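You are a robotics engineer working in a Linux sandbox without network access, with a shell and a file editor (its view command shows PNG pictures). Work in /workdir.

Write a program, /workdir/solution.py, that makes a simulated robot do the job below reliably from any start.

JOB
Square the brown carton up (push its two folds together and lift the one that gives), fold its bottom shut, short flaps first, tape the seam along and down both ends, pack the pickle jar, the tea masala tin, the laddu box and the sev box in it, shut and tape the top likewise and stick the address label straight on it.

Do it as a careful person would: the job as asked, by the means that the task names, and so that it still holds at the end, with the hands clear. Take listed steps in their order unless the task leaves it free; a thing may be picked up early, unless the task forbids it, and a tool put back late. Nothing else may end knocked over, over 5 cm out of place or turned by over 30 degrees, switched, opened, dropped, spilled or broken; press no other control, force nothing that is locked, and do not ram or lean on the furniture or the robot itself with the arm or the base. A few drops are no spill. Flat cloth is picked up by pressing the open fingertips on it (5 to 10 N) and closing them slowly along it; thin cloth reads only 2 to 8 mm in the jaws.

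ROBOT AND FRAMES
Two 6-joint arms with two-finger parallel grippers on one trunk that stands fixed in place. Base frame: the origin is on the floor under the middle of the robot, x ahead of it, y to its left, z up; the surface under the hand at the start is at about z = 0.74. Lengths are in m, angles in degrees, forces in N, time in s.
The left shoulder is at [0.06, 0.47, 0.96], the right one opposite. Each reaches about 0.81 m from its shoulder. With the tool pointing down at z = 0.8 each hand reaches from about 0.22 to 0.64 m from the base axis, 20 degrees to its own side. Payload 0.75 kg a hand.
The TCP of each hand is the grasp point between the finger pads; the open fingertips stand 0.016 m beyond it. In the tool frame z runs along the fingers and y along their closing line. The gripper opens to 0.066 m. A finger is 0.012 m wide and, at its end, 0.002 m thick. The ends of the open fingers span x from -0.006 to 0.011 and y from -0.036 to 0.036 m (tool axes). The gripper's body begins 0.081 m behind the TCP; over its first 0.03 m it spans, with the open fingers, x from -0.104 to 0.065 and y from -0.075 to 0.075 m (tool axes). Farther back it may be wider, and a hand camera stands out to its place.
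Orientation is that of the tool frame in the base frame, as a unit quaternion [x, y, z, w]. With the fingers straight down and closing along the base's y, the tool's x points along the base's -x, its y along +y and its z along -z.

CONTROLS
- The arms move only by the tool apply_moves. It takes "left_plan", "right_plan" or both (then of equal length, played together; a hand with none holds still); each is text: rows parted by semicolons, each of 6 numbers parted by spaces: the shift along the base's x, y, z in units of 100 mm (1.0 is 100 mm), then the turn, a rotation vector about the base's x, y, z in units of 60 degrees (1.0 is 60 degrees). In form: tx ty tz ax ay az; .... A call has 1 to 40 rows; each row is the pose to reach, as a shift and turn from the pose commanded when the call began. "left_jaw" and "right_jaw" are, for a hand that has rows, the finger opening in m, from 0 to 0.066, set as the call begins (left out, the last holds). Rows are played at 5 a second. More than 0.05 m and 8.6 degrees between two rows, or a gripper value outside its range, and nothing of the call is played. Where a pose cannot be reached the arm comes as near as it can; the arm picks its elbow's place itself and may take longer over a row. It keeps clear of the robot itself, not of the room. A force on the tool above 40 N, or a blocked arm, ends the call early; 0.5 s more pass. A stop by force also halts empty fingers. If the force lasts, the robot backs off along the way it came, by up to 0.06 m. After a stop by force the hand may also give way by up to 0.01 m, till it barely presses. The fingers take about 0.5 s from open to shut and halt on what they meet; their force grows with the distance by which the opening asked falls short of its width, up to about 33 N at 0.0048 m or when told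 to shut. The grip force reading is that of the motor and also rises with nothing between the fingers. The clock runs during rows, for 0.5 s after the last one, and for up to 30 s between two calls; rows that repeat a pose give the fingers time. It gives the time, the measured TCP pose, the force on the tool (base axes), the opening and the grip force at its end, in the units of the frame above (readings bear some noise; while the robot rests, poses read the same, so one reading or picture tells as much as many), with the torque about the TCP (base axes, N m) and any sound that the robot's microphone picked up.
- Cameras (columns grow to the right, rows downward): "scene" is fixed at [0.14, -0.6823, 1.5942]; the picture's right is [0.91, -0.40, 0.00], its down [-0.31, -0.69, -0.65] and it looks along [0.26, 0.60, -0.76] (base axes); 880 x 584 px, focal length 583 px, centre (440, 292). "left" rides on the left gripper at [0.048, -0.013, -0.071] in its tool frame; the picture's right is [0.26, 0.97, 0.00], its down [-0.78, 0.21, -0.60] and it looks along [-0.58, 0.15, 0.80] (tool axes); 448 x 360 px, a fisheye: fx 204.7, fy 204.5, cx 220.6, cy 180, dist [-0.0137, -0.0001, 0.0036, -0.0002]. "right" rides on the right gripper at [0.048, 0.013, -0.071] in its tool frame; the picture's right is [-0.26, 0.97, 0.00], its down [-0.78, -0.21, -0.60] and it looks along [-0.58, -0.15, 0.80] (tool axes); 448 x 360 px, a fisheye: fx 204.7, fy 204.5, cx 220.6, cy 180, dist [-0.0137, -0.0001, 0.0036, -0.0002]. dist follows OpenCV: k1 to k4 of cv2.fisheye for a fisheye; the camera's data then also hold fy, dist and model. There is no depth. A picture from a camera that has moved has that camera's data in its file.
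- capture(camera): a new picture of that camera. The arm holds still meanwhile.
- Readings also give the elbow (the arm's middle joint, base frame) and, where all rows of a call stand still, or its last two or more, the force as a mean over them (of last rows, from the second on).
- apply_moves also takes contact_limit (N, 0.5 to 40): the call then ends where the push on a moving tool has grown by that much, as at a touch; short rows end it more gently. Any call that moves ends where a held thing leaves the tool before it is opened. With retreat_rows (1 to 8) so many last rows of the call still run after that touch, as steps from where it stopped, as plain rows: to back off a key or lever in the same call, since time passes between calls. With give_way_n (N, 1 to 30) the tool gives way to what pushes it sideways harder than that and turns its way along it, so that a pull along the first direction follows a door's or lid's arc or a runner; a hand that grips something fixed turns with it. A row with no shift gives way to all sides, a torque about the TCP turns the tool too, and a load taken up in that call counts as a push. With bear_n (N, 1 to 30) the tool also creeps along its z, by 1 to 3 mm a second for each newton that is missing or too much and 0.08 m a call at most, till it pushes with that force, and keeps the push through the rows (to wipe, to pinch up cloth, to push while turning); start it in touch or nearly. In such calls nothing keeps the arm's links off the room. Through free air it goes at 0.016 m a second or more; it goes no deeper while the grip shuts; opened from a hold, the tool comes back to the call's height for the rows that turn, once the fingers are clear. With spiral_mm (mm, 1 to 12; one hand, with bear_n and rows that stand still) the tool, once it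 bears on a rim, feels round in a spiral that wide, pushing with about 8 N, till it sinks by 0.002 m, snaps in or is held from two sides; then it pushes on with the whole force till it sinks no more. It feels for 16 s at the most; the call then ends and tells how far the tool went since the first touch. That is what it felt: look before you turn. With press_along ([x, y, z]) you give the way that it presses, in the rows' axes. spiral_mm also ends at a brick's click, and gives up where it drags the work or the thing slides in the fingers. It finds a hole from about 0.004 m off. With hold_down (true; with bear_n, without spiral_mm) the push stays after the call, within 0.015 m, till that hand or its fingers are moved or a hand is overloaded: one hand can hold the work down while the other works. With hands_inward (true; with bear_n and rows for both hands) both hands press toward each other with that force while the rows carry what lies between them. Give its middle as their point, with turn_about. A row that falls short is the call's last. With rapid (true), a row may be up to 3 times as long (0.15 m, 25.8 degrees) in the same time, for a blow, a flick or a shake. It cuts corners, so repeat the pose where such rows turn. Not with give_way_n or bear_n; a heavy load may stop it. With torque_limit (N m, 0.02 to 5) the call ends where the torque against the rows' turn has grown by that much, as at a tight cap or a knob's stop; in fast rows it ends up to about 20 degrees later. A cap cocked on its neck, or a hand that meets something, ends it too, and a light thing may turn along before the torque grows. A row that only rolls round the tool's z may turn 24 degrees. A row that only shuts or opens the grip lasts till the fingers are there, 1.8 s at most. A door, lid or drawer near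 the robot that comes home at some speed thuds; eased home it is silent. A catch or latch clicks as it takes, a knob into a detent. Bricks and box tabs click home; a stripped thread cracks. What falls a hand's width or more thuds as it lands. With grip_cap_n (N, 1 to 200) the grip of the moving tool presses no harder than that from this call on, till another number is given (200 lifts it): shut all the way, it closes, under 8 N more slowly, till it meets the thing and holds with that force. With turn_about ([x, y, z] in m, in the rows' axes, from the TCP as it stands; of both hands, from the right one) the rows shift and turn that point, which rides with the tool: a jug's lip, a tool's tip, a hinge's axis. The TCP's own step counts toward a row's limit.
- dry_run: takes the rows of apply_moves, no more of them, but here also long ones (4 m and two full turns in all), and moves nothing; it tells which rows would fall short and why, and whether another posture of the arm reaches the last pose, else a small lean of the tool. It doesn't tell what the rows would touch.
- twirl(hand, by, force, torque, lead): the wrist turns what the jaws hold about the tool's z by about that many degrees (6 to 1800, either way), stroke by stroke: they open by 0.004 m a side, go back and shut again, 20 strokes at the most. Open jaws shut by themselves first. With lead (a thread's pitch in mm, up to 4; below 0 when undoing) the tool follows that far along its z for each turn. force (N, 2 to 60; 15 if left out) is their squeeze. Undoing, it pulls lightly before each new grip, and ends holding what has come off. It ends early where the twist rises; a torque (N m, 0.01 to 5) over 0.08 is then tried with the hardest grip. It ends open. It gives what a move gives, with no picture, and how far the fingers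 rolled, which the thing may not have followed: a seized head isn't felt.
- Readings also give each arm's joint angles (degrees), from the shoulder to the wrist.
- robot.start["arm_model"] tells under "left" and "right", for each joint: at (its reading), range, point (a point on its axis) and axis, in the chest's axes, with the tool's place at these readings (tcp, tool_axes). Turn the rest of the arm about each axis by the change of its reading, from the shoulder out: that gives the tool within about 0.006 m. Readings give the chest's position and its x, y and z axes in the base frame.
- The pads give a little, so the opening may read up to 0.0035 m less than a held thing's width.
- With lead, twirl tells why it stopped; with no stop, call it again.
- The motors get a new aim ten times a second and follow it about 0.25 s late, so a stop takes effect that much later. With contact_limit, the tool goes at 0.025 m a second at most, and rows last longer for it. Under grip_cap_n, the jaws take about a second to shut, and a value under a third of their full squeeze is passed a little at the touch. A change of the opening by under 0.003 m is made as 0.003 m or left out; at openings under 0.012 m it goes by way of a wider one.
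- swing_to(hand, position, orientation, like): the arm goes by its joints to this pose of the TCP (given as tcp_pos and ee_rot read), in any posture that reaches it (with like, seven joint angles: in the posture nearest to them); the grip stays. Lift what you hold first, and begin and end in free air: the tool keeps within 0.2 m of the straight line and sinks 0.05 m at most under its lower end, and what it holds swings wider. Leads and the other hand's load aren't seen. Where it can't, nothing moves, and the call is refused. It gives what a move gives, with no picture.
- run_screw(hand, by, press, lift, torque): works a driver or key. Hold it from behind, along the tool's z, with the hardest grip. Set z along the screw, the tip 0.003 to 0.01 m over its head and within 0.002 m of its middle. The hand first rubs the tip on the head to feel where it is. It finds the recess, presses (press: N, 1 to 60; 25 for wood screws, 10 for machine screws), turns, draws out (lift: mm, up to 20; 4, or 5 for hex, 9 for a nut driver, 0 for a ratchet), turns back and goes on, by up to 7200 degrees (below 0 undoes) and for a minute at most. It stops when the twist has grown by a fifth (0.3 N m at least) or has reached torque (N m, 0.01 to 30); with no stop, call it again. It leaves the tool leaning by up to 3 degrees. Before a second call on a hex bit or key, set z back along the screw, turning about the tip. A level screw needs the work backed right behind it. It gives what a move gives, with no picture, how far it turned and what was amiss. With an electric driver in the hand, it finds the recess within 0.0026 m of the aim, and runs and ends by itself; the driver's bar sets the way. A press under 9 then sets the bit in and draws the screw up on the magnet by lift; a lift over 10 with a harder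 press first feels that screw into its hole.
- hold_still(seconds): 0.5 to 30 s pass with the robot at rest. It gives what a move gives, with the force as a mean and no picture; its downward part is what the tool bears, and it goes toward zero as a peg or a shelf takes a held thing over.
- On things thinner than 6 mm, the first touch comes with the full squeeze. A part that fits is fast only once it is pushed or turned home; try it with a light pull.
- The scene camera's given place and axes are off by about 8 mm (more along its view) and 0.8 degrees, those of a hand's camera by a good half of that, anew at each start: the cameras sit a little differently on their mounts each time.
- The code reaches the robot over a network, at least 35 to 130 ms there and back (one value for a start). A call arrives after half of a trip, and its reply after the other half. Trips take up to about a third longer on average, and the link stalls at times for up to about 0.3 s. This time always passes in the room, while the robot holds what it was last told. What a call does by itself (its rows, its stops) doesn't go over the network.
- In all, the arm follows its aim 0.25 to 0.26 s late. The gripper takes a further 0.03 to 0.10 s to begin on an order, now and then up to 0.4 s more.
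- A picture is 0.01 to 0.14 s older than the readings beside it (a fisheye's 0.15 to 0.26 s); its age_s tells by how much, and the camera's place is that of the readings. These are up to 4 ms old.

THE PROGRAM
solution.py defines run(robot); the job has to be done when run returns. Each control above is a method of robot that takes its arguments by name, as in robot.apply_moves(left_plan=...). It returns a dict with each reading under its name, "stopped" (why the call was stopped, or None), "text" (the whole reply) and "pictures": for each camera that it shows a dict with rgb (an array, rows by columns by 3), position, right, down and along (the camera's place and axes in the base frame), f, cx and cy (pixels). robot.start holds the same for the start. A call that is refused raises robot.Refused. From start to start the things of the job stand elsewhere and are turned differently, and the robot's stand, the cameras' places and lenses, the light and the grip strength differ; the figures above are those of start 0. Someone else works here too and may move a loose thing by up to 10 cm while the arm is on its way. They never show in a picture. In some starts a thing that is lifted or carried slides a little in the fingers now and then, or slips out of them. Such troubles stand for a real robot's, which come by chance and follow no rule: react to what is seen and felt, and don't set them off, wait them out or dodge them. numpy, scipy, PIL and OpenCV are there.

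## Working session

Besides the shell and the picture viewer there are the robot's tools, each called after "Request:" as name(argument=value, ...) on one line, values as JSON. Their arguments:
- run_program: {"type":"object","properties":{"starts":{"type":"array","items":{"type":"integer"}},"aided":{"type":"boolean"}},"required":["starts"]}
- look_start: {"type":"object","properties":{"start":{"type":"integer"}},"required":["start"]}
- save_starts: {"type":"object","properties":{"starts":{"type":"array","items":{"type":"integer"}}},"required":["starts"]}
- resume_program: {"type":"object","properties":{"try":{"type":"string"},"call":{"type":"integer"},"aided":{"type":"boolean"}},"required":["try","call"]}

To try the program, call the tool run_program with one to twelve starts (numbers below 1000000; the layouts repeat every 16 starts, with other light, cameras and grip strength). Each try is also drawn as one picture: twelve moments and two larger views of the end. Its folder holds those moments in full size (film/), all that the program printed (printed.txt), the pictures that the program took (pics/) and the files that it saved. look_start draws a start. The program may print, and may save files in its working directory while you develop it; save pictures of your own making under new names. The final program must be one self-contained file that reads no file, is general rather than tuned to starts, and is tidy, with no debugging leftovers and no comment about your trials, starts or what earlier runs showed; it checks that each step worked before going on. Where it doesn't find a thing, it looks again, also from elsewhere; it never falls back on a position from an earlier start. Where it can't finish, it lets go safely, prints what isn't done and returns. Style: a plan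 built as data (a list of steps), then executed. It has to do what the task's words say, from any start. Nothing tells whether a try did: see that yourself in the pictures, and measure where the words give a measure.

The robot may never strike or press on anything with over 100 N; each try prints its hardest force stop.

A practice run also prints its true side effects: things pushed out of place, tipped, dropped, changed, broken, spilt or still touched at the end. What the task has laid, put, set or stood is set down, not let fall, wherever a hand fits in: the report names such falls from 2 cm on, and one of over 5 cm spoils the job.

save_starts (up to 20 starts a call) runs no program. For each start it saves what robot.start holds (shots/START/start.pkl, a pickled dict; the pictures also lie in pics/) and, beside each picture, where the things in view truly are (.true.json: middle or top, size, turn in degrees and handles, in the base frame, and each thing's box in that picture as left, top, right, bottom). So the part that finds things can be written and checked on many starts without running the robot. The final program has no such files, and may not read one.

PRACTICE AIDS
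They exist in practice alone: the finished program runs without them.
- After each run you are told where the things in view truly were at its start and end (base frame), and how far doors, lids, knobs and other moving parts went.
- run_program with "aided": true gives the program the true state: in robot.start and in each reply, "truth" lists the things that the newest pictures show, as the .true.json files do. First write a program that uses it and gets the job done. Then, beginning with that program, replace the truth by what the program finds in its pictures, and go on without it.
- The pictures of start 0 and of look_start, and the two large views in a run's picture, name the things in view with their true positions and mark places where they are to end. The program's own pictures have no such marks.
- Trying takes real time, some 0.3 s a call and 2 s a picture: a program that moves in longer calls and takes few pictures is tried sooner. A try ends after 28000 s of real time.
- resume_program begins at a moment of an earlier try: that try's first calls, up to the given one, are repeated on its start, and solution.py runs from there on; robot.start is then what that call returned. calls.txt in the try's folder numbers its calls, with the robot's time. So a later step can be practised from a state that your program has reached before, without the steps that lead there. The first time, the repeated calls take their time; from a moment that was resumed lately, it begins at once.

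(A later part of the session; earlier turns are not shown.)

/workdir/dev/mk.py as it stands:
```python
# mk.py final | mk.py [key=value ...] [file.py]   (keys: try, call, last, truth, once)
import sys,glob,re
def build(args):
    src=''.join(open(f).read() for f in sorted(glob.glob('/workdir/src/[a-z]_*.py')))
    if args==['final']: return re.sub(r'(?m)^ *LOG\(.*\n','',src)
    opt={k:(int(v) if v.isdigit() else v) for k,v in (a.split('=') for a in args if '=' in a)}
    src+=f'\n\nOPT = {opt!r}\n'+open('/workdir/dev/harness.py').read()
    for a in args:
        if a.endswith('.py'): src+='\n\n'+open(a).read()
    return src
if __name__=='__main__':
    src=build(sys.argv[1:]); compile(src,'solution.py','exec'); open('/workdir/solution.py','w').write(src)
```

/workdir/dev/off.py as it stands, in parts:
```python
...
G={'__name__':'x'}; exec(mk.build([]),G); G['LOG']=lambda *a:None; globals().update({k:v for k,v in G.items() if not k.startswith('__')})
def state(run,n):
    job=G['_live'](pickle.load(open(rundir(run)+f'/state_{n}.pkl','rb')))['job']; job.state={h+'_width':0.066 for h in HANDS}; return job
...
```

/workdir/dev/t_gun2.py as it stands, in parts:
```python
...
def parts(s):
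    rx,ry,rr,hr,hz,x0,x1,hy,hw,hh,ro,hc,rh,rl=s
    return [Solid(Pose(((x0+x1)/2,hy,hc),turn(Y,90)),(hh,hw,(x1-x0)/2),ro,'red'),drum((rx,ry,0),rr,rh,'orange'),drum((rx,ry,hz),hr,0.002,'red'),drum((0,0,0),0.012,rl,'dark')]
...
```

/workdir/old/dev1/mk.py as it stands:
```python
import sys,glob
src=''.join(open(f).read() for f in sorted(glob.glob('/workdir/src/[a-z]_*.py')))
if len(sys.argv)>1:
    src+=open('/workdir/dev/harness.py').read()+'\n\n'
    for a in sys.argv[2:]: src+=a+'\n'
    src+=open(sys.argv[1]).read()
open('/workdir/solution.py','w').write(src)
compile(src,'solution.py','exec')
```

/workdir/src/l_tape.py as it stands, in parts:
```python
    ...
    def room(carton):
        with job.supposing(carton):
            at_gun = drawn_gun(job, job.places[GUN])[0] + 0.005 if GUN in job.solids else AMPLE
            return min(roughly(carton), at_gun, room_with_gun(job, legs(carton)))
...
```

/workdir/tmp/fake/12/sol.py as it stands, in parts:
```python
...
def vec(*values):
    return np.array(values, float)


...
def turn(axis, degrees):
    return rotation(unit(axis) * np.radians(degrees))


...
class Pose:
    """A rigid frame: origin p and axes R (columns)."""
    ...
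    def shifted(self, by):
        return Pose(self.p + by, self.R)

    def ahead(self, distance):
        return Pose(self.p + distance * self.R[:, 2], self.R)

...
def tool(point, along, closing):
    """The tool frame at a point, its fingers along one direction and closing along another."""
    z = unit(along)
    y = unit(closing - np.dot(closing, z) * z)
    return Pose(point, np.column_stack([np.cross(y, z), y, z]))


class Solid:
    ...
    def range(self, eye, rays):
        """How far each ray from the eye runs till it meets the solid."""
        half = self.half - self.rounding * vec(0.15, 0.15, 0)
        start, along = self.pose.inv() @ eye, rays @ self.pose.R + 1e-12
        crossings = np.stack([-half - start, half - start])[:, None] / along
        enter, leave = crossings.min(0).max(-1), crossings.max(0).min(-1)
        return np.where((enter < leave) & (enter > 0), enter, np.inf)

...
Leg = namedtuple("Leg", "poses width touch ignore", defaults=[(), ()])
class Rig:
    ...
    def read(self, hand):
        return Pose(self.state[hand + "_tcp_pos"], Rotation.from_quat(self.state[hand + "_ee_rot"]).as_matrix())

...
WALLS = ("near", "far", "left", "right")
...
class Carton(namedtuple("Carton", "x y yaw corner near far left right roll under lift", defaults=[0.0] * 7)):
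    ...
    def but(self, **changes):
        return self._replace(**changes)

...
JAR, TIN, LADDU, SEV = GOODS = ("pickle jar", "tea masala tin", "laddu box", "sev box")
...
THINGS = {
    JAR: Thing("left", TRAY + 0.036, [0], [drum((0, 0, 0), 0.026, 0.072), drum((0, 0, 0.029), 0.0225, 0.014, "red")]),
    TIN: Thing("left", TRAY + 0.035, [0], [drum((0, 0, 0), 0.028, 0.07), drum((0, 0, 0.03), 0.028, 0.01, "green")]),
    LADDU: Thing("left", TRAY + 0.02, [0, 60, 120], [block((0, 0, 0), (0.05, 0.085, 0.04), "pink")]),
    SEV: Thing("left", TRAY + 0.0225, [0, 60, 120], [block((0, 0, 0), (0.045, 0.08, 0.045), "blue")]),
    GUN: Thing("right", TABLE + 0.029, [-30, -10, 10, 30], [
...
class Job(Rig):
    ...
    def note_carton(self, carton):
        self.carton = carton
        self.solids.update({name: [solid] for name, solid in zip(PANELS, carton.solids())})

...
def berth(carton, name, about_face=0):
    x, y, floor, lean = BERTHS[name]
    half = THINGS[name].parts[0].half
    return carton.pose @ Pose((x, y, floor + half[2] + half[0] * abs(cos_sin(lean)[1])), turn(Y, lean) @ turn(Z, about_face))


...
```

```bash
cd /workdir; cat src/m_pack.py src/f_carton.py
```

```text
# ---------------------------------------------------------------- packing

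# Where each of the goods stands in the carton, the level of the floor there, and how it leans to keep a finger off the wall.
BERTHS = {JAR: (-0.059, 0.034, -0.042, 0), TIN: (-0.058, -0.033, -0.042, 0),
          LADDU: (0.069, 0.0, -0.042, -12), SEV: (0.009, 0.0, -0.046, 0)}


def berth(carton, name, about_face=0):
    x, y, floor, lean = BERTHS[name]
    half = THINGS[name].parts[0].half
    return carton.pose @ Pose((x, y, floor + half[2] + half[0] * abs(cos_sin(lean)[1])), turn(Y, lean) @ turn(Z, about_face))


def is_packed(job, name):
    return (np.abs(job.carton.pose.inv() @ job.places[name].p)[:2] < (LENGTH / 2, WIDTH / 2)).all()


def set_down(job, place):
    """Lowers what the left hand holds to a place, lets go of it and draws the hand out upward."""
    name, grip = job.held["left"]
    job.move(left=(place @ grip).shifted(0.02 * Z), speed=0.06)
    if job.pose("left").p[2] > (place @ grip).p[2] + 0.03:
        raise Failure(f"something is in the way of the {name}")
    job.note_thing(name, place)
    job.move(left=(place @ grip).shifted(-0.001 * Z), speed=0.04, rest=1, free=False)
    job.move(jaws={"left": 2 * THINGS[name].parts[0].half[0] + 0.007}, rest=3, grip_cap_n=200)
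    job.note_let_go("left")
    clear = (place @ grip).ahead(-0.03)
    job.move(left=[clear, clear.shifted(0.11 * Z)], speed=0.08, rest=2)


def put_back(job):
    name, grip = job.held["left"]
    job.travel(left=(job.places[name] @ grip).shifted(0.09 * Z), speed=0.2, rest=2)
    set_down(job, job.places[name])


def pack(job, name):
    """Takes one of the goods by its top and sets it down in the carton."""
    body = THINGS[name].parts[0]
    job.park("right")
    place = job.find(name)
    if is_packed(job, name):
        return

    def grip_at(pitch):
        return tool(vec(0, 0, body.half[2] - 0.014), turn(X, pitch) @ -Z, X).ahead(-0.016)

    def legs(hand, yaw, pitch, about_face):
        taken, packed = place @ Pose(R=turn(Z, yaw)) @ grip_at(pitch), berth(job.carton, name, about_face) @ grip_at(pitch)
        return [Leg([taken.shifted(0.08 * Z), taken], 0.066, ignore=(name,)),
                Leg([packed.shifted(0.13 * Z), packed], 2 * body.half[0] + 0.007, WALLS + GOODS)]
    options = product(range(0, 360, 15) if body.rounding else (0, 180), range(-30, 31, 10), (0, 180))
    yaw, pitch, about_face = job.choose("left", options, legs, lambda yaw, pitch, about_face: 2e-4 * abs(pitch))
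    grip = grip_at(pitch)
    taken = legs("left", yaw, pitch, about_face)[0].poses[-1]
    job.travel(left=taken.shifted(0.06 * Z), jaws={"left": 0.066}, rest=2)
    seen = job.confirm(name)
    taken = taken.shifted(seen.p - place.p) if body.rounding else seen @ place.inv() @ taken
    job.move(left=taken.shifted(0.025 * Z), speed=0.06, rest=1)
    job.move(left=taken, speed=0.05, rest=1)
    job.move(jaws={"left": 0.0}, rest=6, free=False, grip_cap_n=20)
    if job.width("left") < 0.03:
        raise Failure(f"the {name} was missed")
    job.places[name] = taken @ grip.inv()
    job.note_held("left", name, grip, np.array([(0, y, 0, 0.036) for y in ((0,) if body.rounding else (-0.02, 0.02))]))
    job.move(left=taken.shifted(0.09 * Z), speed=0.08)
    job.travel(left=(berth(job.carton, name, about_face) @ grip).shifted(0.12 * Z), speed=0.2, rest=2)
    job.confirm_carton("left")
    packed = berth(job.carton, name, about_face)
    job.move(left=(packed @ grip).shifted(0.1 * Z), speed=0.05, rest=1)
    set_down(job, packed)
    job.confirm_carton("left")


def check_packing(job):
    """Looks into the carton, and packs what isn't in it after all."""
    for _ in range(3):
        job.look()
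        views = [job.peek("left", job.carton.pose.p, heading(job.carton.pose.p - shoulder("left")), 80, 0.25)]
        fits = {name: find_thing(views, name, berth(job.carton, name)) for name in GOODS}
        missing = [name for name, (_, quality) in fits.items() if quality < 0.4]
        if not missing:
            return [job.solids.pop(name, None) for name in GOODS]
        for name in missing:
            pack(job, name)
    raise Failure("not all the goods are in the carton")


# ---------------------------------------------------------------- the label

LABEL_BALLS = np.array([(*(turn(Y, 43) @ vec(x, y, 0) - 0.057 * X), 0.02) for x in (0.04, 0.095) for y in (-0.02, 0.02)])


def label_grip(swing, dip, camera_up):
    """The tool's pose in the label's frame, with its pads on the end that stands out from the feeder."""
    R = turn(Y, dip)
    return tool(vec(-0.048, 0, 0), R @ turn(Z, swing) @ X, R @ Z * (swing if camera_up else -swing)).ahead(-0.016)


def label_spots(carton):
    """The places where the label lies straight on the carton's top."""
    return [carton.top @ Pose((0, across, BOARD / 2), turn(Z, about_face)) for across in (-0.02, 0.02) for about_face in (0, 180)]


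def laying(spot, grip):
    """The way of the hand that lays the hanging label down, free end first, without dragging it."""
    return [spot @ grip.shifted(vec(0.1 - np.sqrt(0.01 - height ** 2), 0, height)) for height in (0.07, 0.06, 0.05, 0.04, 0.03, 0.024)]


def label_leg(spot, grip):
    """The hand's way as it lays the label and draws its fingers off the end."""
    way = laying(spot, grip)
    return Leg([way[0], way[-1], way[-1].shifted(-0.05 * spot.R[:, 0])], 0.008, PANELS)


def take_label(job):
    """Pulls the label off its feeder, with a grip from which it can be laid on the carton."""
    place = job.find(LABEL)

    def legs(hand, spot, *form):
        grip = label_grip(*form)
        return [Leg([place @ grip.shifted(-0.035 * X), place @ grip], 0.03, [LABEL]), label_leg(spot, grip)]

    def cost(spot, swing, dip, camera_up):
        return 1e-4 * (abs(abs(swing) - 65) + abs(dip - 30)) + 0.008 * (not camera_up)
    options = product(label_spots(job.carton), [*range(-90, -39, 5), *range(40, 91, 5)], (25, 30, 38), (True, False))
    _, swing, dip, camera_up = job.choose("right", options, legs, cost)
    grip = label_grip(swing, dip, camera_up)
    job.travel(right=place @ grip.shifted(vec(-0.035, 0, 0.015)), jaws={"right": 0.066}, rest=2)
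    place = job.confirm(LABEL) if camera_up else place
    job.move(right=[place @ grip.shifted(-back * X) for back in (0.035, 0.017)], jaws={"right": 0.03}, speed=0.04, rest=1)
    job.move(right=place @ grip, speed=0.04, rest=1)
    job.move(jaws={"right": 0.0}, rest=4, free=False)
    job.note_held("right", LABEL, grip, LABEL_BALLS)
    job.move(right=[place @ grip.shifted(by) for by in (vec(-0.043, 0, 0.026), vec(-0.033, 0, 0.075), vec(-0.033, 0, 0.135))], speed=0.05)


def lay_label(job):
    """Lays the label on the carton; the left hand pins it there while the right one lets go."""
    grip = job.held["right"][1]
    spot, = job.choose("right", [[spot] for spot in label_spots(job.carton)], lambda hand, spot: [label_leg(spot, grip)])
    way = laying(spot, grip)

    def pinning(heights, *form):
        return [tips_at(spot @ vec(0.04, 0, z), attitude(*form)) for z in heights]
    forms = attitudes(job.carton.top.R[:, 1], (10, 25, 40), (-40, -20, 0, 20, 40), range(0, 360, 30))
    pin = pinning((0.04, 0.008, -0.004), *job.choose("left", forms, lambda hand, *form: [Leg(pinning((0.04, 0.004), *form), 0.0, PANELS)],
                                                    beside=job.sweep("right", Leg(way[-1:], 0.008))))
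    job.travel(right=way[0].shifted(0.03 * Z), rest=2)
    job.note_let_go("right")
    job.move(right=way, speed=0.04, rest=1)
    job.travel(left=pin[0], jaws={"left": 0.0}, rest=1)
    job.move(left=pin[1], speed=0.05, rest=1)
    job.move(left=pin[2], speed=0.03, rest=2, free=False)
    loose = way[-1].shifted(0.003 * Z)
    job.move(right=loose, jaws={"right": 0.008}, rest=4, free=False)
    job.move(right=loose.shifted(-0.05 * spot.R[:, 0]), speed=0.03, free=False)
    job.back_off("right")
    job.move(left=pin[1::-1])


def label_on_carton(job):
    """Where the last look shows the label on the carton's top, or None."""
    def pose(values):
        return job.carton.top @ flat_pose(*values, BOARD / 2)

    def build(values):
        return [THINGS[LABEL].parts[-1].placed(pose(values))]
    rough = max((climb(lambda values: overlap(job.views, build(values)), (0, across, 0), (0.01, 0.01, 8)) for across in (-0.02, 0.02)),
                key=lambda result: result[1])[0]
    values, quality = fit_edges(job.views, build, rough, vec(0.005, 0.005, 4))
    LOG('  label', values, round(quality, 2))
    return pose(values) if quality > 0.35 and (np.abs(values[:2]) < (0.07, 0.05)).all() else None


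def stick_label(job):
    if job.holds(LABEL) or label_on_carton(job) is None:
        job.park("left")
        if not job.holds(LABEL):
            take_label(job)
        lay_label(job)
        job.look()
    if label_on_carton(job) is None:
        raise Failure("the label isn't on the carton")


def smooth_label(job):
    """Presses the label on from end to end, with a fingertip near each of its long edges."""
    spot = label_on_carton(job) or label_spots(job.carton)[0]

    def dabs(heights, *form):
        return [tips_at(spot @ vec(x, 0, z), attitude(*form)) for x in np.linspace(0.048, -0.048, 5) for z in heights]
    choice = (attitudes(spot.R[:, 0], range(-40, 41, 10), [0], (0, 180)), lambda hand, *form: [Leg(dabs([0.003], *form), 0.054, PANELS)],
              lambda azimuth, lean, *_: 1e-4 * abs(lean))
    hand = max(HANDS, key=lambda hand: job.ranked(hand, *choice)[0][0])
    job.park(other(hand))
    way = dabs((0.012, -0.008, 0.012), *job.choose(hand, *choice))
    job.travel(**{hand: way[0].shifted(0.02 * Z)}, jaws={hand: 0.054})
    job.move(**{hand: way + [way[-1].shifted(0.03 * Z)]}, speed=0.04)
    job.look()
    spot = label_on_carton(job)
    if spot is None or abs(wrap(heading(spot.R[:, 0]) - job.carton.yaw, 180)) > 8:
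        raise Failure("the label doesn't lie straight on the carton")


# ---------------------------------------------------------------- the erected carton

WALLS = ("near", "far", "left", "right")
FLAPS = tuple(wall + " flap" for wall in WALLS)
PANELS = WALLS + FLAPS + tuple(wall + " foot" for wall in WALLS)
HINGES = vec(0.048, 0.048, 0.044, 0.044)
PANEL_HALVES = np.array([(span / 2 + BOARD / 2, BOARD / 2, hinge) for span, hinge in zip((LENGTH, LENGTH, WIDTH, WIDTH), HINGES)]
                        + [(span / 2 - 0.003, BOARD / 2, FLAP / 2) for span in (LENGTH, LENGTH, WIDTH, WIDTH)] * 2)


class Carton(namedtuple("Carton", "x y yaw corner near far left right roll under lift", defaults=[0.0] * 7)):
    """The carton on the table. Its x runs along it toward the robot's right, its z toward the end being worked on.

    corner is the angle between two walls (90: square); near, far, left and right are the angles of the flaps at the
    working end and under is that of the other four (90: shut). With a roll of 0 it stands, working end up; with
    one of 90 it lies, that end toward the robot."""

    def but(self, **changes):
        return self._replace(**changes)

    def toward(self, end, share):
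        return Carton(*(np.array(self) + share * (np.array(end) - np.array(self))))

    def shut(self):
        return Carton(*self[:3], *[90.0] * 5, *self[8:])

    @property
    def is_shut(self):
        return self == self.shut()

    def flipped(self):
        """The same lying carton, reckoned from its other end."""
        return Carton(self.x, self.y, self.yaw, 180 - self.corner, *[self.under] * 4, self.roll + 180, 90.0)

    @cached_property
    def _panels(self):
        """The middles and axes of walls and flaps in the carton's frame; y points out of a panel's outer face."""
        c, s = cos_sin(self.corner)
        out = np.array([-Y, Y, (-s, c, 0), (s, -c, 0)])
        along = out[:, [1, 0, 2]] * (1, -1, 0)
        walls = np.array([(-c * WIDTH, -s * WIDTH, 0), (c * WIDTH, s * WIDTH, 0), -X * LENGTH, X * LENGTH]) / 2 + out * BOARD / 2
        middles, axes = [walls], [np.stack([along, out, np.tile(Z, (4, 1))], 2)]
        for end, angles in ((Z, self[4:8]), (-Z, [self.under] * 4)):
            c, s = cos_sin(np.array(angles)[:, None])
            middles.append(walls + HINGES[:, None] * end + FLAP / 2 * (end * c - out * s))
            axes.append(np.stack([along * end[2], out * c + end * s, end * c - out * s], 2))
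        return np.concatenate(middles), np.concatenate(axes)

    @cached_property
    def pose(self):
        R = turn(Z, self.yaw) @ turn(X, self.roll)
        middles, axes = self._panels
        lowest = (middles @ R[2] - (np.abs(R[2] @ axes) * PANEL_HALVES).sum(1)).min()
        return Pose((self.x, self.y, TABLE + self.lift - lowest), R)

    @property
    def top(self):
        """The frame in the middle of the working end, on the level of the long flaps' hinges."""
        return self.pose.ahead(HINGES[0])

    def panel(self, name):
        return self.pose @ Pose(*(part[PANELS.index(name)] for part in self._panels))

    def flap(self, wall, angle=None):
        """The frame on the hinge of a flap of the working end, z toward its free edge."""
        return (self if angle is None else self.but(**{wall: angle})).panel(wall + " flap").ahead(-FLAP / 2)

    def solids(self):
        middles, axes = self._panels
        return [Solid(Pose(p, R), half, colour="card") for p, R, half in zip(self.pose @ middles, self.pose.R @ axes, PANEL_HALVES)]

    def points(self):
        """Points spread over all its panels."""
        grid = np.array(list(product(np.linspace(-1, 1, 7), [0], np.linspace(-1, 1, 4))))
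        return np.concatenate([solid.pose @ (grid * solid.half) for solid in self.solids()])


def roam(views, carton):
    """The carton, shifted and turned to where it accounts for most of the pictures."""
    shifts = np.arange(-0.12, 0.121, 0.03)
    places = np.array(carton[:3]) + list(product(shifts, shifts, range(-45, 46, 15)))
    return max((Carton(*place, *carton[3:]) for place in places if place[0] < 0.56), key=lambda each: overlap(views, each.solids()))


def flap_angle(views, carton, wall, expected):
    """The angle of a flap that the pictures bear out best. Inside the carton's outline, only its free edge tells."""
    angles = np.arange(-75, 91, 3.0)
    solids = [carton.but(**{wall: angle}).solids() for angle in angles]
    scores = np.array([overlap(views, each) for each in solids]) / 10 - 18 * ramp(np.abs(angles - expected), 5, 30)
    for i in np.flatnonzero(scores > scores.max() - 40):
        for view in views:
            for _, marks, _, _, weights in edge_finds(view, solids[i], 2.5, PANELS.index(wall + " flap")):
                scores[i] += np.nansum(np.minimum(4 * weights[marks[:, 2] > 0.034], 2) - 0.5)
    return angles[scores.argmax()]


def track_carton(views, guesses, rigid=False):
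    """The carton as the pictures show it, starting from the likeliest of the guesses, and how well it fits."""
    steps = vec(0.02, 0.02, 8, 8, 20, 20, 20, 20)

    def varied(carton, values):
        return Carton(*values, *carton[len(values):])

    def search(guess):
        def score(values):
            carton = varied(guess, values)
            strain = np.abs((np.array(carton[:8]) - guess[:8]) / steps) @ (0, 0, 0, 4, 60, 60, 60, 60)
            return overlap(views, carton.solids()) - strain - 50 * max(max(carton[4:8]) - 92, 0)
        free = 3 if rigid or guess.is_shut else 4 if guess.roll else 8
        values, best = climb(score, np.r_[climb(score, guess[:3], steps[:3])[0], guess[3:free]], steps[:free])
        return best, free, varied(guess, values)

    def refined(rough):
        values, quality = fit_edges(views, lambda values: varied(rough, values).solids(), rough[:min(free, 4)], steps[:min(free, 4)] / 3)
        return varied(rough, values), quality
    _, free, carton = max(search(guess) for guess in guesses)
    for _ in range(2 * (free == 8)):
        carton = refined(carton)[0]
        for wall in WALLS:
            carton = carton.but(**{wall: flap_angle(views, carton, wall, getattr(guesses[0], wall))})
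    return refined(carton)
```

```bash
cd /workdir; cat dev/lg dev/fails; ls runs | tail -15; grep -n "spread the short" runs/081_start12/log.txt | head; sed -n '/== 11 /,/== 12 /p' runs/081_start12/log.txt | cut -c1-220 | head -70
```

```text
#!/bin/bash
# lg RUN [START] : condensed log
for d in /workdir/runs/$(printf %03d $((10#$1)))_start${2:-*}; do echo "# $(basename $d)"; grep -v "${V:- mv\|vantage}" $d/log.txt | cut -c1-${W:-170}; done
#!/bin/bash
# fails RUN : step + failure lines
for d in /workdir/runs/$(printf %03d $((10#$1)))_start${2:-*}; do echo "# $(basename $d) $(grep -c . $d/log.txt) $(tail -n1 $d/log.txt | cut -c1-60)"; awk '/^==/{s=$2} /^!!|stopped:|heard.*(thud|crack)/{print s, $0}' $d/log.txt | sed -e "s/Failure(//" -e "s/), (/ /g" -e "s/'//g" | cut -c1-${W:-170}; done
078_start3
078_start6
078_start7
079_start11
080_start11
081_start0
081_start10
081_start11
081_start12
081_start14
081_start2
081_start3
081_start4
081_start6
081_start9
403:== 11 spread the short flaps [314] sim 700 real 1601
== 11 spread the short flaps [314] sim 700 real 1601
  choose push_flaps 0.019 [((0.0193), ((89.64821225743519), 20, -30, 225), ''), ((0.019), ((-90.35178774256481), 0, 0, 180), '')]
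   mv 315 ('l', [1, -1, -3, 0, 1, 1], [-4, 3, -1]) ('r', [-2, 1, 0, 0, 1, 0], [-4, -5, 0])
  track [317] (379 10 -90.0 th90.0 n-3 f3 l0 r0 R0) q0.62 0.2s true (383 7 -90.8 th90.3 n1 f1 l0 r1 R0)
   mv 318 ('l', [-1, 1, 2, 0, 0, 0], [0, 0, 1]) ('r', [-1, -1, 2, 0, 0, 0], [1, 1, 2])
   mv 320 ('l', [4, 2, 8, 0, -1, 0], [-1, 0, -1]) ('r', [2, 1, 1, 0, 0, 0], [1, 0, -2])
  choose vantage left 0.0197 (0, 0, 150, 0) 
  choose vantage right 0.0197 (0, 0, -150, 0) 
   mv 321 ('l', [-4, -1, -6, 1, 0, 0], [2, -2, 0]) ('r', [0, -2, -2, -1, 0, 0], [5, 4, 1])
  track [323] (378 -62 -91.1 th89.1 n0 f3 l-36 r-3 R0) q0.67 1.5s true (381 -66 -91.7 th90.3 n1 f1 l-25 r-4 R0)
!! [323] attempt 0 Failure("the flaps don't stay spread") [('spread_flaps', 1844)]
  (again)
   mv 325 ('l', [0, 0, 0, 0, 0, 0], [2, -2, 0]) ('r', [0, 0, 0, 0, 0, 0], [2, 2, 0])
   mv 326 ('l', [4, -1, 2, 0, 0, 0], [1, -1, -2]) ('r', [3, 1, 1, 0, 0, 0], [0, 1, -3])
   mv 327 ('l', [-1, -2, 1, 0, 0, 0], [3, -1, 0])
   mv 328 ('r', [0, 2, 2, 0, -1, 0], [4, 2, 1])
  choose vantage left 0.0197 (0, 0, 150, 0) 
  choose vantage right 0.0197 (0, 0, -150, 0) 
   mv 329 ('l', [-2, 1, -5, 1, 0, 0], [-1, 2, 0]) ('r', [-2, 0, -1, 0, 0, 0], [-3, -3, 1])
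  track [331] (378 -63 -91.4 th92.6 n-3 f3 l-30 r0 R0) q0.69 1.2s true (381 -66 -91.7 th90.3 n1 f1 l-25 r-4 R0)
  choose push_flaps 0.019 [((0.019), ((91.26997849154665), 30, -30, 270), ''), ((0.019), ((-88.73002150845335), -10, 0, 180), '')]
   mv 332 ('l', [1, 3, -4, 2, 0, 1], [2, -1, 1]) ('r', [-1, -1, 0, 0, 1, 0], [-4, -4, -1])
  track [334] (377 -65 -92.2 th92.6 n-3 f3 l-30 r0 R0) q0.49 0.2s true (381 -66 -91.7 th90.3 n1 f1 l-25 r-4 R0)
   mv 335 ('l', [-2, 1, 4, -1, 0, 0], [0, 0, 1]) ('r', [-1, -2, 1, 0, 0, 0], [0, 1, 2])
   mv 337 ('l', [1, -1, 5, 0, -1, 0], [1, -1, -2]) ('r', [1, -1, 2, 0, 0, 0], [-1, -1, -3])
  choose vantage left 0.0197 (0, 0, 150, 0) 
  choose vantage right 0.0197 (0, 0, -150, 0) 
   mv 338 ('l', [0, 0, 0, 0, 1, -1], [2, -2, -1]) ('r', [1, -1, -2, -1, 0, -1], [3, 2, 1])
  track [340] (381 -126 -89.0 th88.2 n-3 f3 l-27 r-3 R0) q0.76 1.2s true (383 -129 -89.6 th90.3 n1 f1 l-26 r-4 R0)
!! [340] attempt 1 Failure("the flaps don't stay spread") [('spread_flaps', 1844)]
  (again)
   mv 342 ('l', [0, 0, 0, 0, 0, 0], [2, -2, -1]) ('r', [0, 0, 0, 0, 0, 0], [2, 2, 0])
   mv 343 ('l', [1, -1, 2, 0, 0, 0], [0, 0, -3]) ('r', [-1, 1, 1, 0, 0, 0], [0, 0, -2])
   mv 344 ('l', [-6, 0, 6, 0, 0, 0], [3, 0, 2])
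   mv 345 ('r', [0, 1, 4, 0, 0, 0], [3, 1, 1])
  choose vantage left 0.0198 (0, 0, 150, 0) 
  choose vantage right 0.0197 (0, 0, -150, 0) 
   mv 346 ('l', [5, 0, -11, 0, 1, 0], [-3, 5, -1]) ('r', [-1, -1, -4, 0, 0, 0], [1, -1, 3])
  track [348] (381 -126 -89.8 th91.6 n0 f3 l-24 r-3 R0) q0.73 1.5s true (383 -129 -89.6 th90.3 n1 f1 l-26 r-4 R0)
  choose push_flaps 0.0186 [((0.0196), ((91.83023554643823), 20, 0, 225), ''), ((0.0186), ((-88.16976445356175), 0, 0, 180), '')]
   mv 349 ('l', [-1, 2, -1, 0, 0, 0], [-4, 5, -1]) ('r', [-1, 1, 0, 0, 1, 0], [-3, -2, -2])
  track [351] (380 -125 -89.7 th91.6 n0 f3 l-24 r-3 R0) q0.63 0.2s true (383 -129 -89.6 th90.3 n1 f1 l-26 r-4 R0)
   mv 352 ('l', [-2, 4, 4, 0, 0, 0], [1, -1, 1]) ('r', [0, 1, 3, 0, 0, 0], [1, 3, 3])
   mv 354 ('l', [1, -1, 5, 0, 0, 0], [0, -1, -1]) ('r', [4, -1, 1, 0, 0, 0], [0, 0, -3])
  choose vantage left 0.0198 (0, 0, 150, 0) 
  choose vantage right 0.0197 (0, 0, -150, 0) 
   mv 355 ('l', [-1, -1, 0, 0, 0, 0], [1, -1, -2]) ('r', [-1, 2, 0, -1, 0, 0], [3, 2, 1])
  track [357] (381 -176 -88.2 th88.1 n0 f3 l-27 r-3 R0) q0.74 1.2s true (383 -180 -88.2 th90.3 n1 f1 l-26 r-3 R0)
== 12 spread the long flaps [357] sim 778 real 1739
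```

```bash
cd /workdir; sed -n '/== 15 /,$p' runs/081_start3/log.txt | grep -v '^   mv' | cut -c1-260 | head -40; cat dev/off.py | head -80
```

```text
== 15 pack the laddu box [252] sim 526 real 1232
  choose vantage left 0.0198 (0, 0, 150, 0) 
  find [254] laddu box [449. 198.] 47.7 q1.00 0.1s err [ 9. -2.] -0.3
  choose pack left -0.0183 (0, -20, 180) <-13 L1@1 ball38 near flap>
!! [254] attempt 0 Failure('the left hand has no room') [('pack', 2230), ('choose', 495)]
  (again)
  choose vantage left 0.0197 (0, 0, 150, 0) 
  choose vantage right 0.0197 (0, 0, -150, 0) 
  track [262] (348 -33 -89.6 th89.1 n-45 f-48 l-45 r-45 R0) q0.69 1.1s true (338 -31 -89.7 th88.8 n-43 f-43 l-46 r-46 R0)
  choose vantage left 0.0198 (0, 0, 150, 0) 
  find [265] laddu box [449. 198.] 47.7 q0.98 0.1s err [ 9. -2.] -0.3
  choose pack left -0.0182 (0, -20, 180) <-13 L1@1 ball38 near flap>
!! [265] attempt 1 Failure('the left hand has no room') [('pack', 2230), ('choose', 495)]
  (again)
  choose vantage left 0.0197 (0, 0, 150, 0) 
  choose vantage right 0.0197 (0, 0, -150, 0) 
  track [273] (347 -33 -89.6 th89.1 n-45 f-45 l-45 r-45 R0) q0.75 1.0s true (338 -31 -89.7 th88.8 n-43 f-43 l-46 r-46 R0)
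  choose vantage left 0.0198 (0, 0, 150, 0) 
  find [276] laddu box [450. 198.] 47.6 q0.89 0.3s err [10. -2.] -0.4
  choose pack left -0.0183 (0, -20, 180) <-13 L1@1 ball38 near flap>
!! [276] attempt 2 Failure('the left hand has no room') [('pack', 2230), ('choose', 495)]
  (again)
  choose vantage left 0.0197 (0, 0, 150, 0) 
  choose vantage right 0.0197 (0, 0, -150, 0) 
  track [284] (347 -33 -89.4 th88.8 n-45 f-48 l-45 r-45 R0) q0.72 1.0s true (338 -31 -89.7 th88.8 n-43 f-43 l-46 r-46 R0)
  choose vantage left 0.0198 (0, 0, 150, 0) 
  find [287] laddu box [449. 198.] 47.6 q0.96 0.1s err [ 9. -2.] -0.4
  choose pack left -0.0183 (0, -20, 180) <-13 L1@1 ball38 near flap>
!! [287] attempt 3 Failure('the left hand has no room') [('pack', 2230), ('choose', 495)]
  (again)
  choose vantage left 0.0197 (0, 0, 150, 0) 
  choose vantage right 0.0197 (0, 0, -150, 0) 
  track [295] (347 -33 -89.6 th89.4 n-45 f-48 l-45 r-45 R0) q0.73 2.4s true (338 -31 -89.7 th88.8 n-43 f-43 l-46 r-46 R0)
  choose vantage left 0.0198 (0, 0, 150, 0) 
  find [298] laddu box [450. 198.] 47.7 q0.91 0.1s err [10. -2.] -0.3
  choose pack left -0.0182 (0, -20, 180) <-13 L1@1 ball38 near flap>
!! [298] attempt 4 Failure('the left hand has no room') [('pack', 2230), ('choose', 495)]
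  (again)
STOPPED at 15 pack the laddu box
from util import *
import mk
G={'__name__':'x'}; exec(mk.build([]),G); G['LOG']=lambda *a:None; globals().update({k:v for k,v in G.items() if not k.startswith('__')})
def state(run,n):
    job=G['_live'](pickle.load(open(rundir(run)+f'/state_{n}.pkl','rb')))['job']; job.state={h+'_width':0.066 for h in HANDS}; return job
def fakejob(n):
    job=G['_live'](pickle.load(open(f'/workdir/tmp/fake/{n}/job.pkl','rb')))['job']; job.state={h+'_width':0.066 for h in HANDS}; return job
def logged(run):
    f=open(rundir(run)+'/log.pkl','rb'); out={}
    while True:
        try: e=pickle.load(f)
        except EOFError: return out
        out[e['n']]=e
def contacts(job,hand,k=4):
    q=job.joints(hand)+job.errors[hand].values[:6]; b=job.balls(hand,[q])[0]; out=[]
    for name,solids in job.solids.items():
        for s in solids:
            d=s.distance(b[:,:3])-b[:,3]; out.append((round(d.min()*1000),name,int(d.argmin())))
    return sorted(out)[:k]
```

```bash
cd /workdir/dev; cat > /tmp/t.py <<'E'
from off import *
job=state('81_3',252)
print(job.carton, {n:p.p.round(3) for n,p in job.places.items()})
name=LADDU; body=THINGS[name].parts[0]; print(body.half, [THINGS[n].parts[0].half for n in GOODS])
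place=job.places[name]
def grip_at(pitch): return tool(vec(0, 0, body.half[2] - 0.014), turn(X, pitch) @ -Z, X).ahead(-0.016)
def legs(hand, yaw, pitch, about_face):
    taken, packed = place @ Pose(R=turn(Z, yaw)) @ grip_at(pitch), berth(job.carton, name, about_face) @ grip_at(pitch)
    return [Leg([taken.shifted(0.08 * Z), taken], 0.066, ignore=(name,)), Leg([packed.shifted(0.13 * Z), packed], 2 * body.half[0] + 0.007, WALLS + GOODS)]
for o in product((0,180),range(-30,31,10),(0,180)):
    L=legs('left',*o)
    print(o,[round(job.room('left',[l]),4) for l in L],G['explain'](job,'left',L,None))
c0=job.carton
for y in (-0.05,-0.04,-0.03,-0.02,-0.01,0,0.01,0.02):
    row=[]
    for x in (0.32,0.33,0.34,0.35,0.36,0.37,0.38,0.39):
        job.note_carton(c0.but(x=x,y=y))
        row.append(round(1000*max(job.room('left',legs('left',0,p,a)[1:]) for p in range(-30,31,10) for a in (0,180))))
    print(y,row)
E
PYTHONPATH=/workdir/dev:$PYTHONPATH python3 /tmp/t.py
```

```text
Carton(x=0.3471398568687389, y=-0.03210365458743951, yaw=-89.51954296966662, corner=88.7458074254746, near=-45.0, far=-48.0, left=-45.0, right=-45.0, roll=0.0, under=90.0, lift=0.0) {'pickle jar': array([0.38 , 0.024, 0.784]), 'tea masala tin': array([0.314, 0.024, 0.783]), 'laddu box': array([0.45 , 0.197, 0.757]), 'sev box': array([0.522, 0.262, 0.76 ]), 'tape gun': array([ 0.605, -0.434,  0.769]), 'address label': array([ 0.405, -0.496,  0.815])}
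[0.025  0.0425 0.02  ] [array([0.026, 0.026, 0.036]), array([0.028, 0.028, 0.035]), array([0.025 , 0.0425, 0.02  ]), array([0.0225, 0.04  , 0.0225])]
(0, -30, 0) [np.float64(-0.1133), np.float64(-0.1434)] <-43 L1 joints [  53.   67.   11.   31.   99. -127.]..[  53.   79.   11.   32.  108. -121.]>
(0, -30, 180) [np.float64(-0.1133), np.float64(-0.0127)] <-13 L0 joints [ 32.  17. 114.  18.   8. -55.]..[ 32.  29. 116.  45.  20. -27.]>
(0, -20, 0) [np.float64(0.0086), np.float64(-0.1323)] <-32 L1 joints [  56.   66.   11.   23.   93. -125.]..[  56.   77.   11.   24.  103. -121.]>
(0, -20, 180) [np.float64(0.0086), np.float64(-0.0143)] <-13 L1@1 ball38 near flap>
(0, -10, 0) [np.float64(0.0093), np.float64(-0.1212)] <-21 L1 joints [  58.   64.   11.   15.   87. -122.]..[  58.   76.   11.   15.   99. -119.]>
(0, -10, 180) [np.float64(0.0093), np.float64(-0.1007)] <-2 L1@1 ball7 right flap>
(0, 0, 0) [np.float64(0.0046), np.float64(-0.1106)] <-11 L1 joints [  61.   64.   11.    6.   74. -119.]..[  61.   68.   28.    6.   94. -117.]>
(0, 0, 180) [np.float64(0.0046), np.float64(-0.1106)] <-11 L1 joints [61. 64. 11.  6. 74. 61.]..[61. 68. 28.  6. 94. 63.]>
(0, 10, 0) [np.float64(0.0039), np.float64(-0.1007)] <-16 L1@1 ball34 near flap>
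(0, 10, 180) [np.float64(0.0039), np.float64(-0.1212)] <-21 L1 joints [58. 64. 11. 15. 87. 58.]..[58. 76. 11. 15. 99. 61.]>
(0, 20, 0) [np.float64(0.0024), np.float64(-0.0197)] <-17 L1@1 ball35 near flap>
(0, 20, 180) [np.float64(0.0024), np.float64(-0.1323)] <-32 L1 joints [56. 66. 11. 23. 93. 55.]..[ 56.  77.  11.  24. 103.  59.]>
(0, 30, 0) [np.float64(0.0073), np.float64(-0.0235)] <-21 L1@1 ball33 near flap>
(0, 30, 180) [np.float64(0.0073), np.float64(-0.1434)] <-43 L1 joints [53. 67. 11. 31. 99. 53.]..[ 53.  79.  11.  32. 108.  59.]>
(180, -30, 0) [np.float64(-0.0031), np.float64(-0.1434)] <-43 L1 joints [  53.   67.   11.   31.   99. -127.]..[  53.   79.   11.   32.  108. -121.]>
(180, -30, 180) [np.float64(-0.0031), np.float64(-0.0127)] <-11 L1@1 ball39 near flap>
(180, -20, 0) [np.float64(-0.0033), np.float64(-0.1323)] <-32 L1 joints [  56.   66.   11.   23.   93. -125.]..[  56.   77.   11.   24.  103. -121.]>
(180, -20, 180) [np.float64(-0.0033), np.float64(-0.0143)] <-13 L1@1 ball38 near flap>
(180, -10, 0) [np.float64(-0.0022), np.float64(-0.1212)] <-21 L1 joints [  58.   64.   11.   15.   87. -122.]..[  58.   76.   11.   15.   99. -119.]>
(180, -10, 180) [np.float64(-0.0022), np.float64(-0.1007)] <-2 L1@1 ball7 right flap>
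(180, 0, 0) [np.float64(0.0006), np.float64(-0.1106)] <-11 L1 joints [  61.   64.   11.    6.   74. -119.]..[  61.   68.   28.    6.   94. -117.]>
(180, 0, 180) [np.float64(0.0006), np.float64(-0.1106)] <-11 L1 joints [61. 64. 11.  6. 74. 61.]..[61. 68. 28.  6. 94. 63.]>
(180, 10, 0) [np.float64(0.0048), np.float64(-0.1007)] <-16 L1@1 ball34 near flap>
(180, 10, 180) [np.float64(0.0048), np.float64(-0.1212)] <-21 L1 joints [58. 64. 11. 15. 87. 58.]..[58. 76. 11. 15. 99. 61.]>
(180, 20, 0) [np.float64(0.0068), np.float64(-0.0197)] <-17 L1@1 ball35 near flap>
(180, 20, 180) [np.float64(0.0068), np.float64(-0.1323)] <-32 L1 joints [56. 66. 11. 23. 93. 55.]..[ 56.  77.  11.  24. 103.  59.]>
(180, 30, 0) [np.float64(-0.1133), np.float64(-0.0235)] <-21 L1@1 ball33 near flap>
(180, 30, 180) [np.float64(-0.1133), np.float64(-0.1434)] <-43 L1 joints [53. 67. 11. 31. 99. 53.]..[ 53.  79.  11.  32. 108.  59.]>
-0.05 [-13, -13, -13, -13, -13, -13, -101, -103]
-0.04 [-4, -13, -13, -13, -13, -13, -13, -13]
-0.03 [-4, -4, -4, -13, -13, -13, -13, -13]
-0.02 [-1, -1, -4, -3, -3, -13, -13, -13]
-0.01 [-1, -1, -1, -3, -3, -3, -3, -13]
0 [-1, -1, -1, -1, -1, -3, -3, -3]
0.01 [-1, -1, -1, -1, -1, -1, -1, -3]
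0.02 [-1, -1, -1, -1, -1, -1, -1, -1]
```

```bash
cd /workdir; ls runs/081_start12/ | head -30; ls runs/081_start12/pics | sed -n 1,400p | grep -E "^(31[0-9]|32[0-3])"; grep -E "^ *(31[4-9]|32[0-3])\b" runs/081_start12/calls.txt | cut -c1-200; ls runs/081_start12/film
```

```text
calls.txt
film
film.png
log.pkl
log.txt
pics
printed.txt
solution.py
state_0.pkl
state_101.pkl
state_121.pkl
state_133.pkl
state_142.pkl
state_161.pkl
state_252.pkl
state_269.pkl
state_314.pkl
state_32.pkl
state_357.pkl
state_40.pkl
state_89.pkl
v
311_left.json
311_left.png
312_right.json
312_right.png
315_left.json
315_left.png
316_right.json
316_right.png
323_left.json
323_left.png
314 700.4 s capture
315 705.2 s apply_moves
316 705.2 s capture
317 705.3 s capture
318 708.1 s apply_moves
319 710.6 s hold_still
320 712.4 s apply_moves
321 715.4 s apply_moves
322 715.4 s capture
323 715.5 s capture
00_0s.png
01_30s.png
02_56s.png
03_96s.png
04_129s.png
05_196s.png
06_253s.png
07_359s.png
08_453s.png
09_643s.png
10_762s.png
11_854s.png
```

```bash
cd /workdir; for d in runs/0[5-8]*_start*; do awk -v d=$(basename $d) '/^==/{s=$0; on=($0 ~ /spread the/)} on&&/choose push_flaps/{c=$0; gsub(/[()\[\],'"'"']/," ",c); split(c,a," "); form=a[6]"/"a[7]"/"a[8]"  "; n=split(c,a," "); t=""; for(i=4;i<=n;i++){ if (a[i] !~ /\./) t=t" "a[i]}; getline; while ($0 !~ /track/) getline; sub(/.*true/,""); b=$0; getline; while ($0 !~ /track/ && $0 !~ /^!!/) getline; sub(/.*true/,""); print d, substr(s,18,5), t, "|", b, "->", $0}' $d/log.txt 2>/dev/null; done | cut -c1-200
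```

```text
Still running in the background as job /tmp/bash_jobs.1000/186677b30610 (pid 17719).
```

View /workdir/runs/081_start12/film.png

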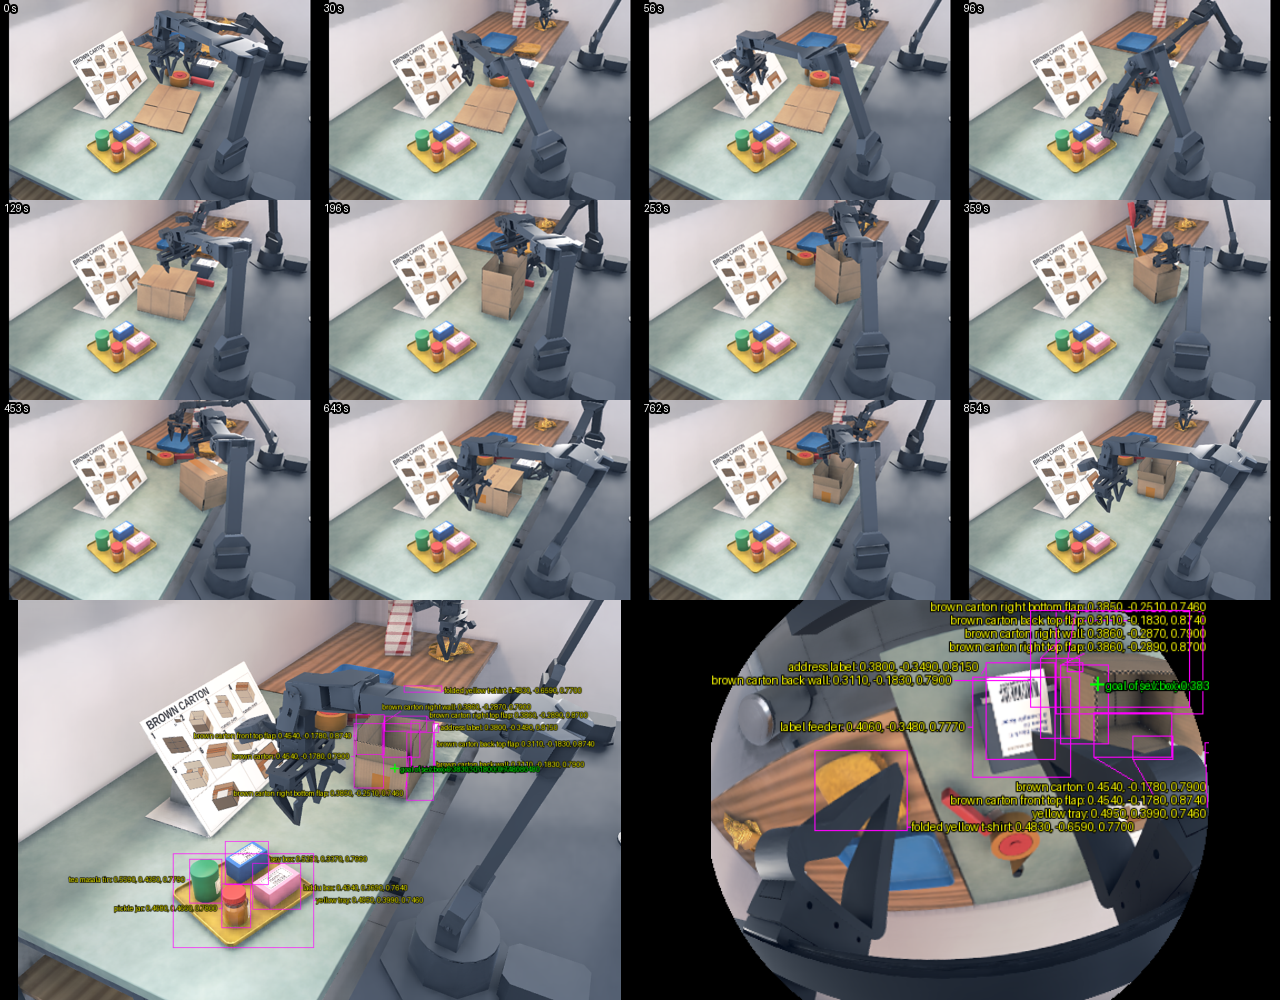

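```bash
kill -- -$(cat /tmp/bash_jobs.1000/186677b30610/pid); cd /workdir; cat > /tmp/t.py <<'E'
import glob,re
for f in sorted(glob.glob('/workdir/runs/0[5-8]*_start*/log.txt')):
    L=open(f).read().split('\n'); on=False
    for i,l in enumerate(L):
        if l.startswith('=='): on='spread' in l; s=l[6:30]
        if on and 'choose push_flaps' in l:
            forms=re.findall(r'\), (-?\d+), (-?\d+), (-?\d+)\)',l)
            tr=[x.split('true')[-1] for x in L[i:i+12] if 'track' in x]
            print(f.split('/')[-2],s,forms,*tr[:2])
E
python3 /tmp/t.py | tr -d "'" | cut -c1-190
```

```text
069_start1 spread the short flaps [ [(30, 0, 180), (30, 0, 180)]  (378 4 -90.9 th90.0 n1 f1 l-48 r-50 R0)
069_start1 spread the long flaps [1 [(10, 30, 0), (30, 15, 0)]  (393 -15 -115.8 th90.0 n-47 f-17 l-48 r-49 R0)
070_start1 spread the short flaps [ [(20, -30, 225), (0, 0, 180)]  (378 5 -90.6 th90.0 n1 f1 l-44 r-48 R0)
070_start1 spread the long flaps [1 [(0, 30, 0), (30, 0, 0)]  (378 4 -90.4 th90.0 n-44 f-42 l-44 r-48 R0)
076_start5 spread the short flaps [ [(20, -45, 225), (-10, 0, 180)]  (378 -4 -89.7 th90.4 n0 f1 l-45 r-47 R0)
076_start5 spread the long flaps [2 [(10, 45, 315), (30, 0, 180)]  (378 -5 -90.0 th90.4 n-47 f-46 l-45 r-47 R0)
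078_start10 spread the short flaps [ [(0, 0, 270), (30, 0, 180)]  (367 -14 -91.3 th90.1 n1 f3 l-0 r-1 R0)
078_start10 spread the short flaps [ [(0, 0, 270), (30, 0, 0)]  (368 -14 -91.3 th90.1 n1 f3 l-0 r-1 R0)
078_start10 spread the short flaps [ [(0, 0, 270), (30, 0, 0)]  (368 -14 -91.3 th90.1 n1 f3 l-0 r-1 R0)  (367 -13 -91.6 th90.1 n1 f3 l-42 r-44 R0)
078_start10 spread the short flaps [ [(0, 0, 270), (30, 0, 180)]  (367 -13 -91.6 th90.1 n1 f3 l-42 r-44 R0)  (367 -13 -91.6 th90.1 n1 f3 l-47 r-49 R0)
078_start10 spread the short flaps [ [(0, 0, 270), (30, 0, 0)]  (367 -13 -91.6 th90.1 n1 f3 l-47 r-49 R0)  (367 -13 -91.6 th90.1 n1 f3 l-47 r-49 R0)
078_start7 spread the short flaps [ [(20, 0, 225), (10, 0, 180)]  (372 10 -89.2 th89.5 n1 f1 l0 r1 R0)  (370 3 -90.0 th89.5 n1 f1 l-47 r-46 R0)
078_start7 spread the long flaps [2 [(10, 45, 45), (30, 0, 180)]  (370 3 -90.0 th89.5 n1 f1 l-47 r-46 R0)
078_start7 spread the long flaps [2 [(10, 45, 45), (30, 0, 180)]  (370 3 -90.0 th89.5 n1 f1 l-47 r-46 R0)  (372 1 -91.5 th89.6 n-44 f-43 l-47 r-46 R0)
081_start0 spread the short flaps [ [(20, -30, 270), (0, 0, 180)]  (379 10 -91.1 th90.1 n1 f1 l0 r1 R0)  (381 0 -89.2 th90.1 n1 f1 l-46 r-46 R0)
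081_start0 spread the long flaps [2 [(0, 45, 315), (30, 0, 0)]  (380 0 -89.2 th90.1 n1 f1 l-46 r-46 R0)  (380 0 -89.1 th90.1 n-45 f-47 l-46 r-45 R0)
081_start10 spread the short flaps [ [(20, 0, 225), (0, 0, 180)]  (368 -15 -91.1 th90.4 n1 f3 l0 r-0 R0)  (367 -15 -90.6 th90.4 n1 f3 l-46 r-46 R0)
081_start10 spread the long flaps [2 [(0, 45, 315), (30, 0, 0)]  (367 -15 -90.6 th90.4 n1 f3 l-46 r-46 R0)  (369 -16 -91.4 th90.4 n-44 f-42 l-46 r-46 R0)
081_start12 spread the short flaps [ [(20, -30, 225), (0, 0, 180)]  (383 7 -90.8 th90.3 n1 f1 l0 r1 R0)  (381 -66 -91.7 th90.3 n1 f1 l-25 r-4 R0)
081_start12 spread the short flaps [ [(30, -30, 270), (-10, 0, 180)]  (381 -66 -91.7 th90.3 n1 f1 l-25 r-4 R0)  (383 -129 -89.6 th90.3 n1 f1 l-26 r-4 R0)
081_start12 spread the short flaps [ [(20, 0, 225), (0, 0, 180)]  (383 -129 -89.6 th90.3 n1 f1 l-26 r-4 R0)  (383 -180 -88.2 th90.3 n1 f1 l-26 r-3 R0)
081_start12 spread the long flaps [3 [(-10, 45, 0), (-10, 0, 180)]  (382 -180 -88.2 th90.3 n1 f1 l-26 r-3 R0)
081_start12 spread the long flaps [3 [(-10, 45, 0), (-10, 0, 180)]  (382 -180 -88.2 th90.3 n1 f1 l-26 r-3 R0)
081_start12 spread the long flaps [3 [(0, 45, 315), (-10, 0, 180)]  (382 -180 -88.2 th90.3 n1 f1 l-26 r-3 R0)
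081_start12 spread the long flaps [3 [(0, 45, 225), (-10, 0, 180)]  (382 -180 -88.2 th90.3 n1 f1 l-26 r-3 R0)
081_start12 spread the long flaps [3 [(-10, 45, 0), (-10, 0, 180)]
081_start2 spread the short flaps [ [(20, -30, 225), (0, 0, 180)]  (383 9 -90.0 th90.3 n1 f0 l0 r-1 R0)  (383 8 -90.0 th90.3 n1 f0 l-46 r-46 R0)
081_start2 spread the long flaps [2 [(10, 45, 0), (30, 0, 180)]  (383 9 -90.0 th90.3 n1 f0 l-46 r-46 R0)  (382 7 -90.3 th90.3 n-45 f-42 l-46 r-46 R0)
081_start3 spread the short flaps [ [(20, 0, 225), (10, 0, 180)]  (340 -25 -90.0 th88.8 n1 f1 l1 r0 R0)  (338 -33 -90.0 th88.8 n1 f1 l-47 r-47 R0)
081_start3 spread the long flaps [2 [(0, 45, 315), (30, 0, 0)]  (338 -33 -90.0 th88.8 n1 f1 l-47 r-47 R0)  (338 -35 -90.3 th88.8 n-43 f-43 l-47 r-47 R0)
081_start4 spread the short flaps [ [(20, 15, 225), (10, 0, 180)]  (387 7 -90.4 th90.2 n1 f1 l1 r-0 R0)  (387 6 -91.1 th90.2 n1 f1 l-49 r-47 R0)
081_start4 spread the long flaps [2 [(0, 45, 45), (30, 0, 180)]  (387 6 -91.0 th90.2 n1 f1 l-49 r-47 R0)  (387 4 -91.7 th90.2 n-44 f-43 l-48 r-47 R0)
081_start9 spread the short flaps [ [(20, -30, 270), (0, 0, 180)]  (372 10 -90.4 th90.2 n1 f1 l0 r1 R0)  (373 10 -90.3 th90.2 n1 f1 l-45 r-47 R0)
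081_start9 spread the long flaps [2 [(10, 45, 45), (30, 0, 180)]  (372 10 -90.2 th90.2 n1 f1 l-45 r-47 R0)  (374 9 -90.9 th90.2 n-47 f-44 l-45 r-47 R0)
```

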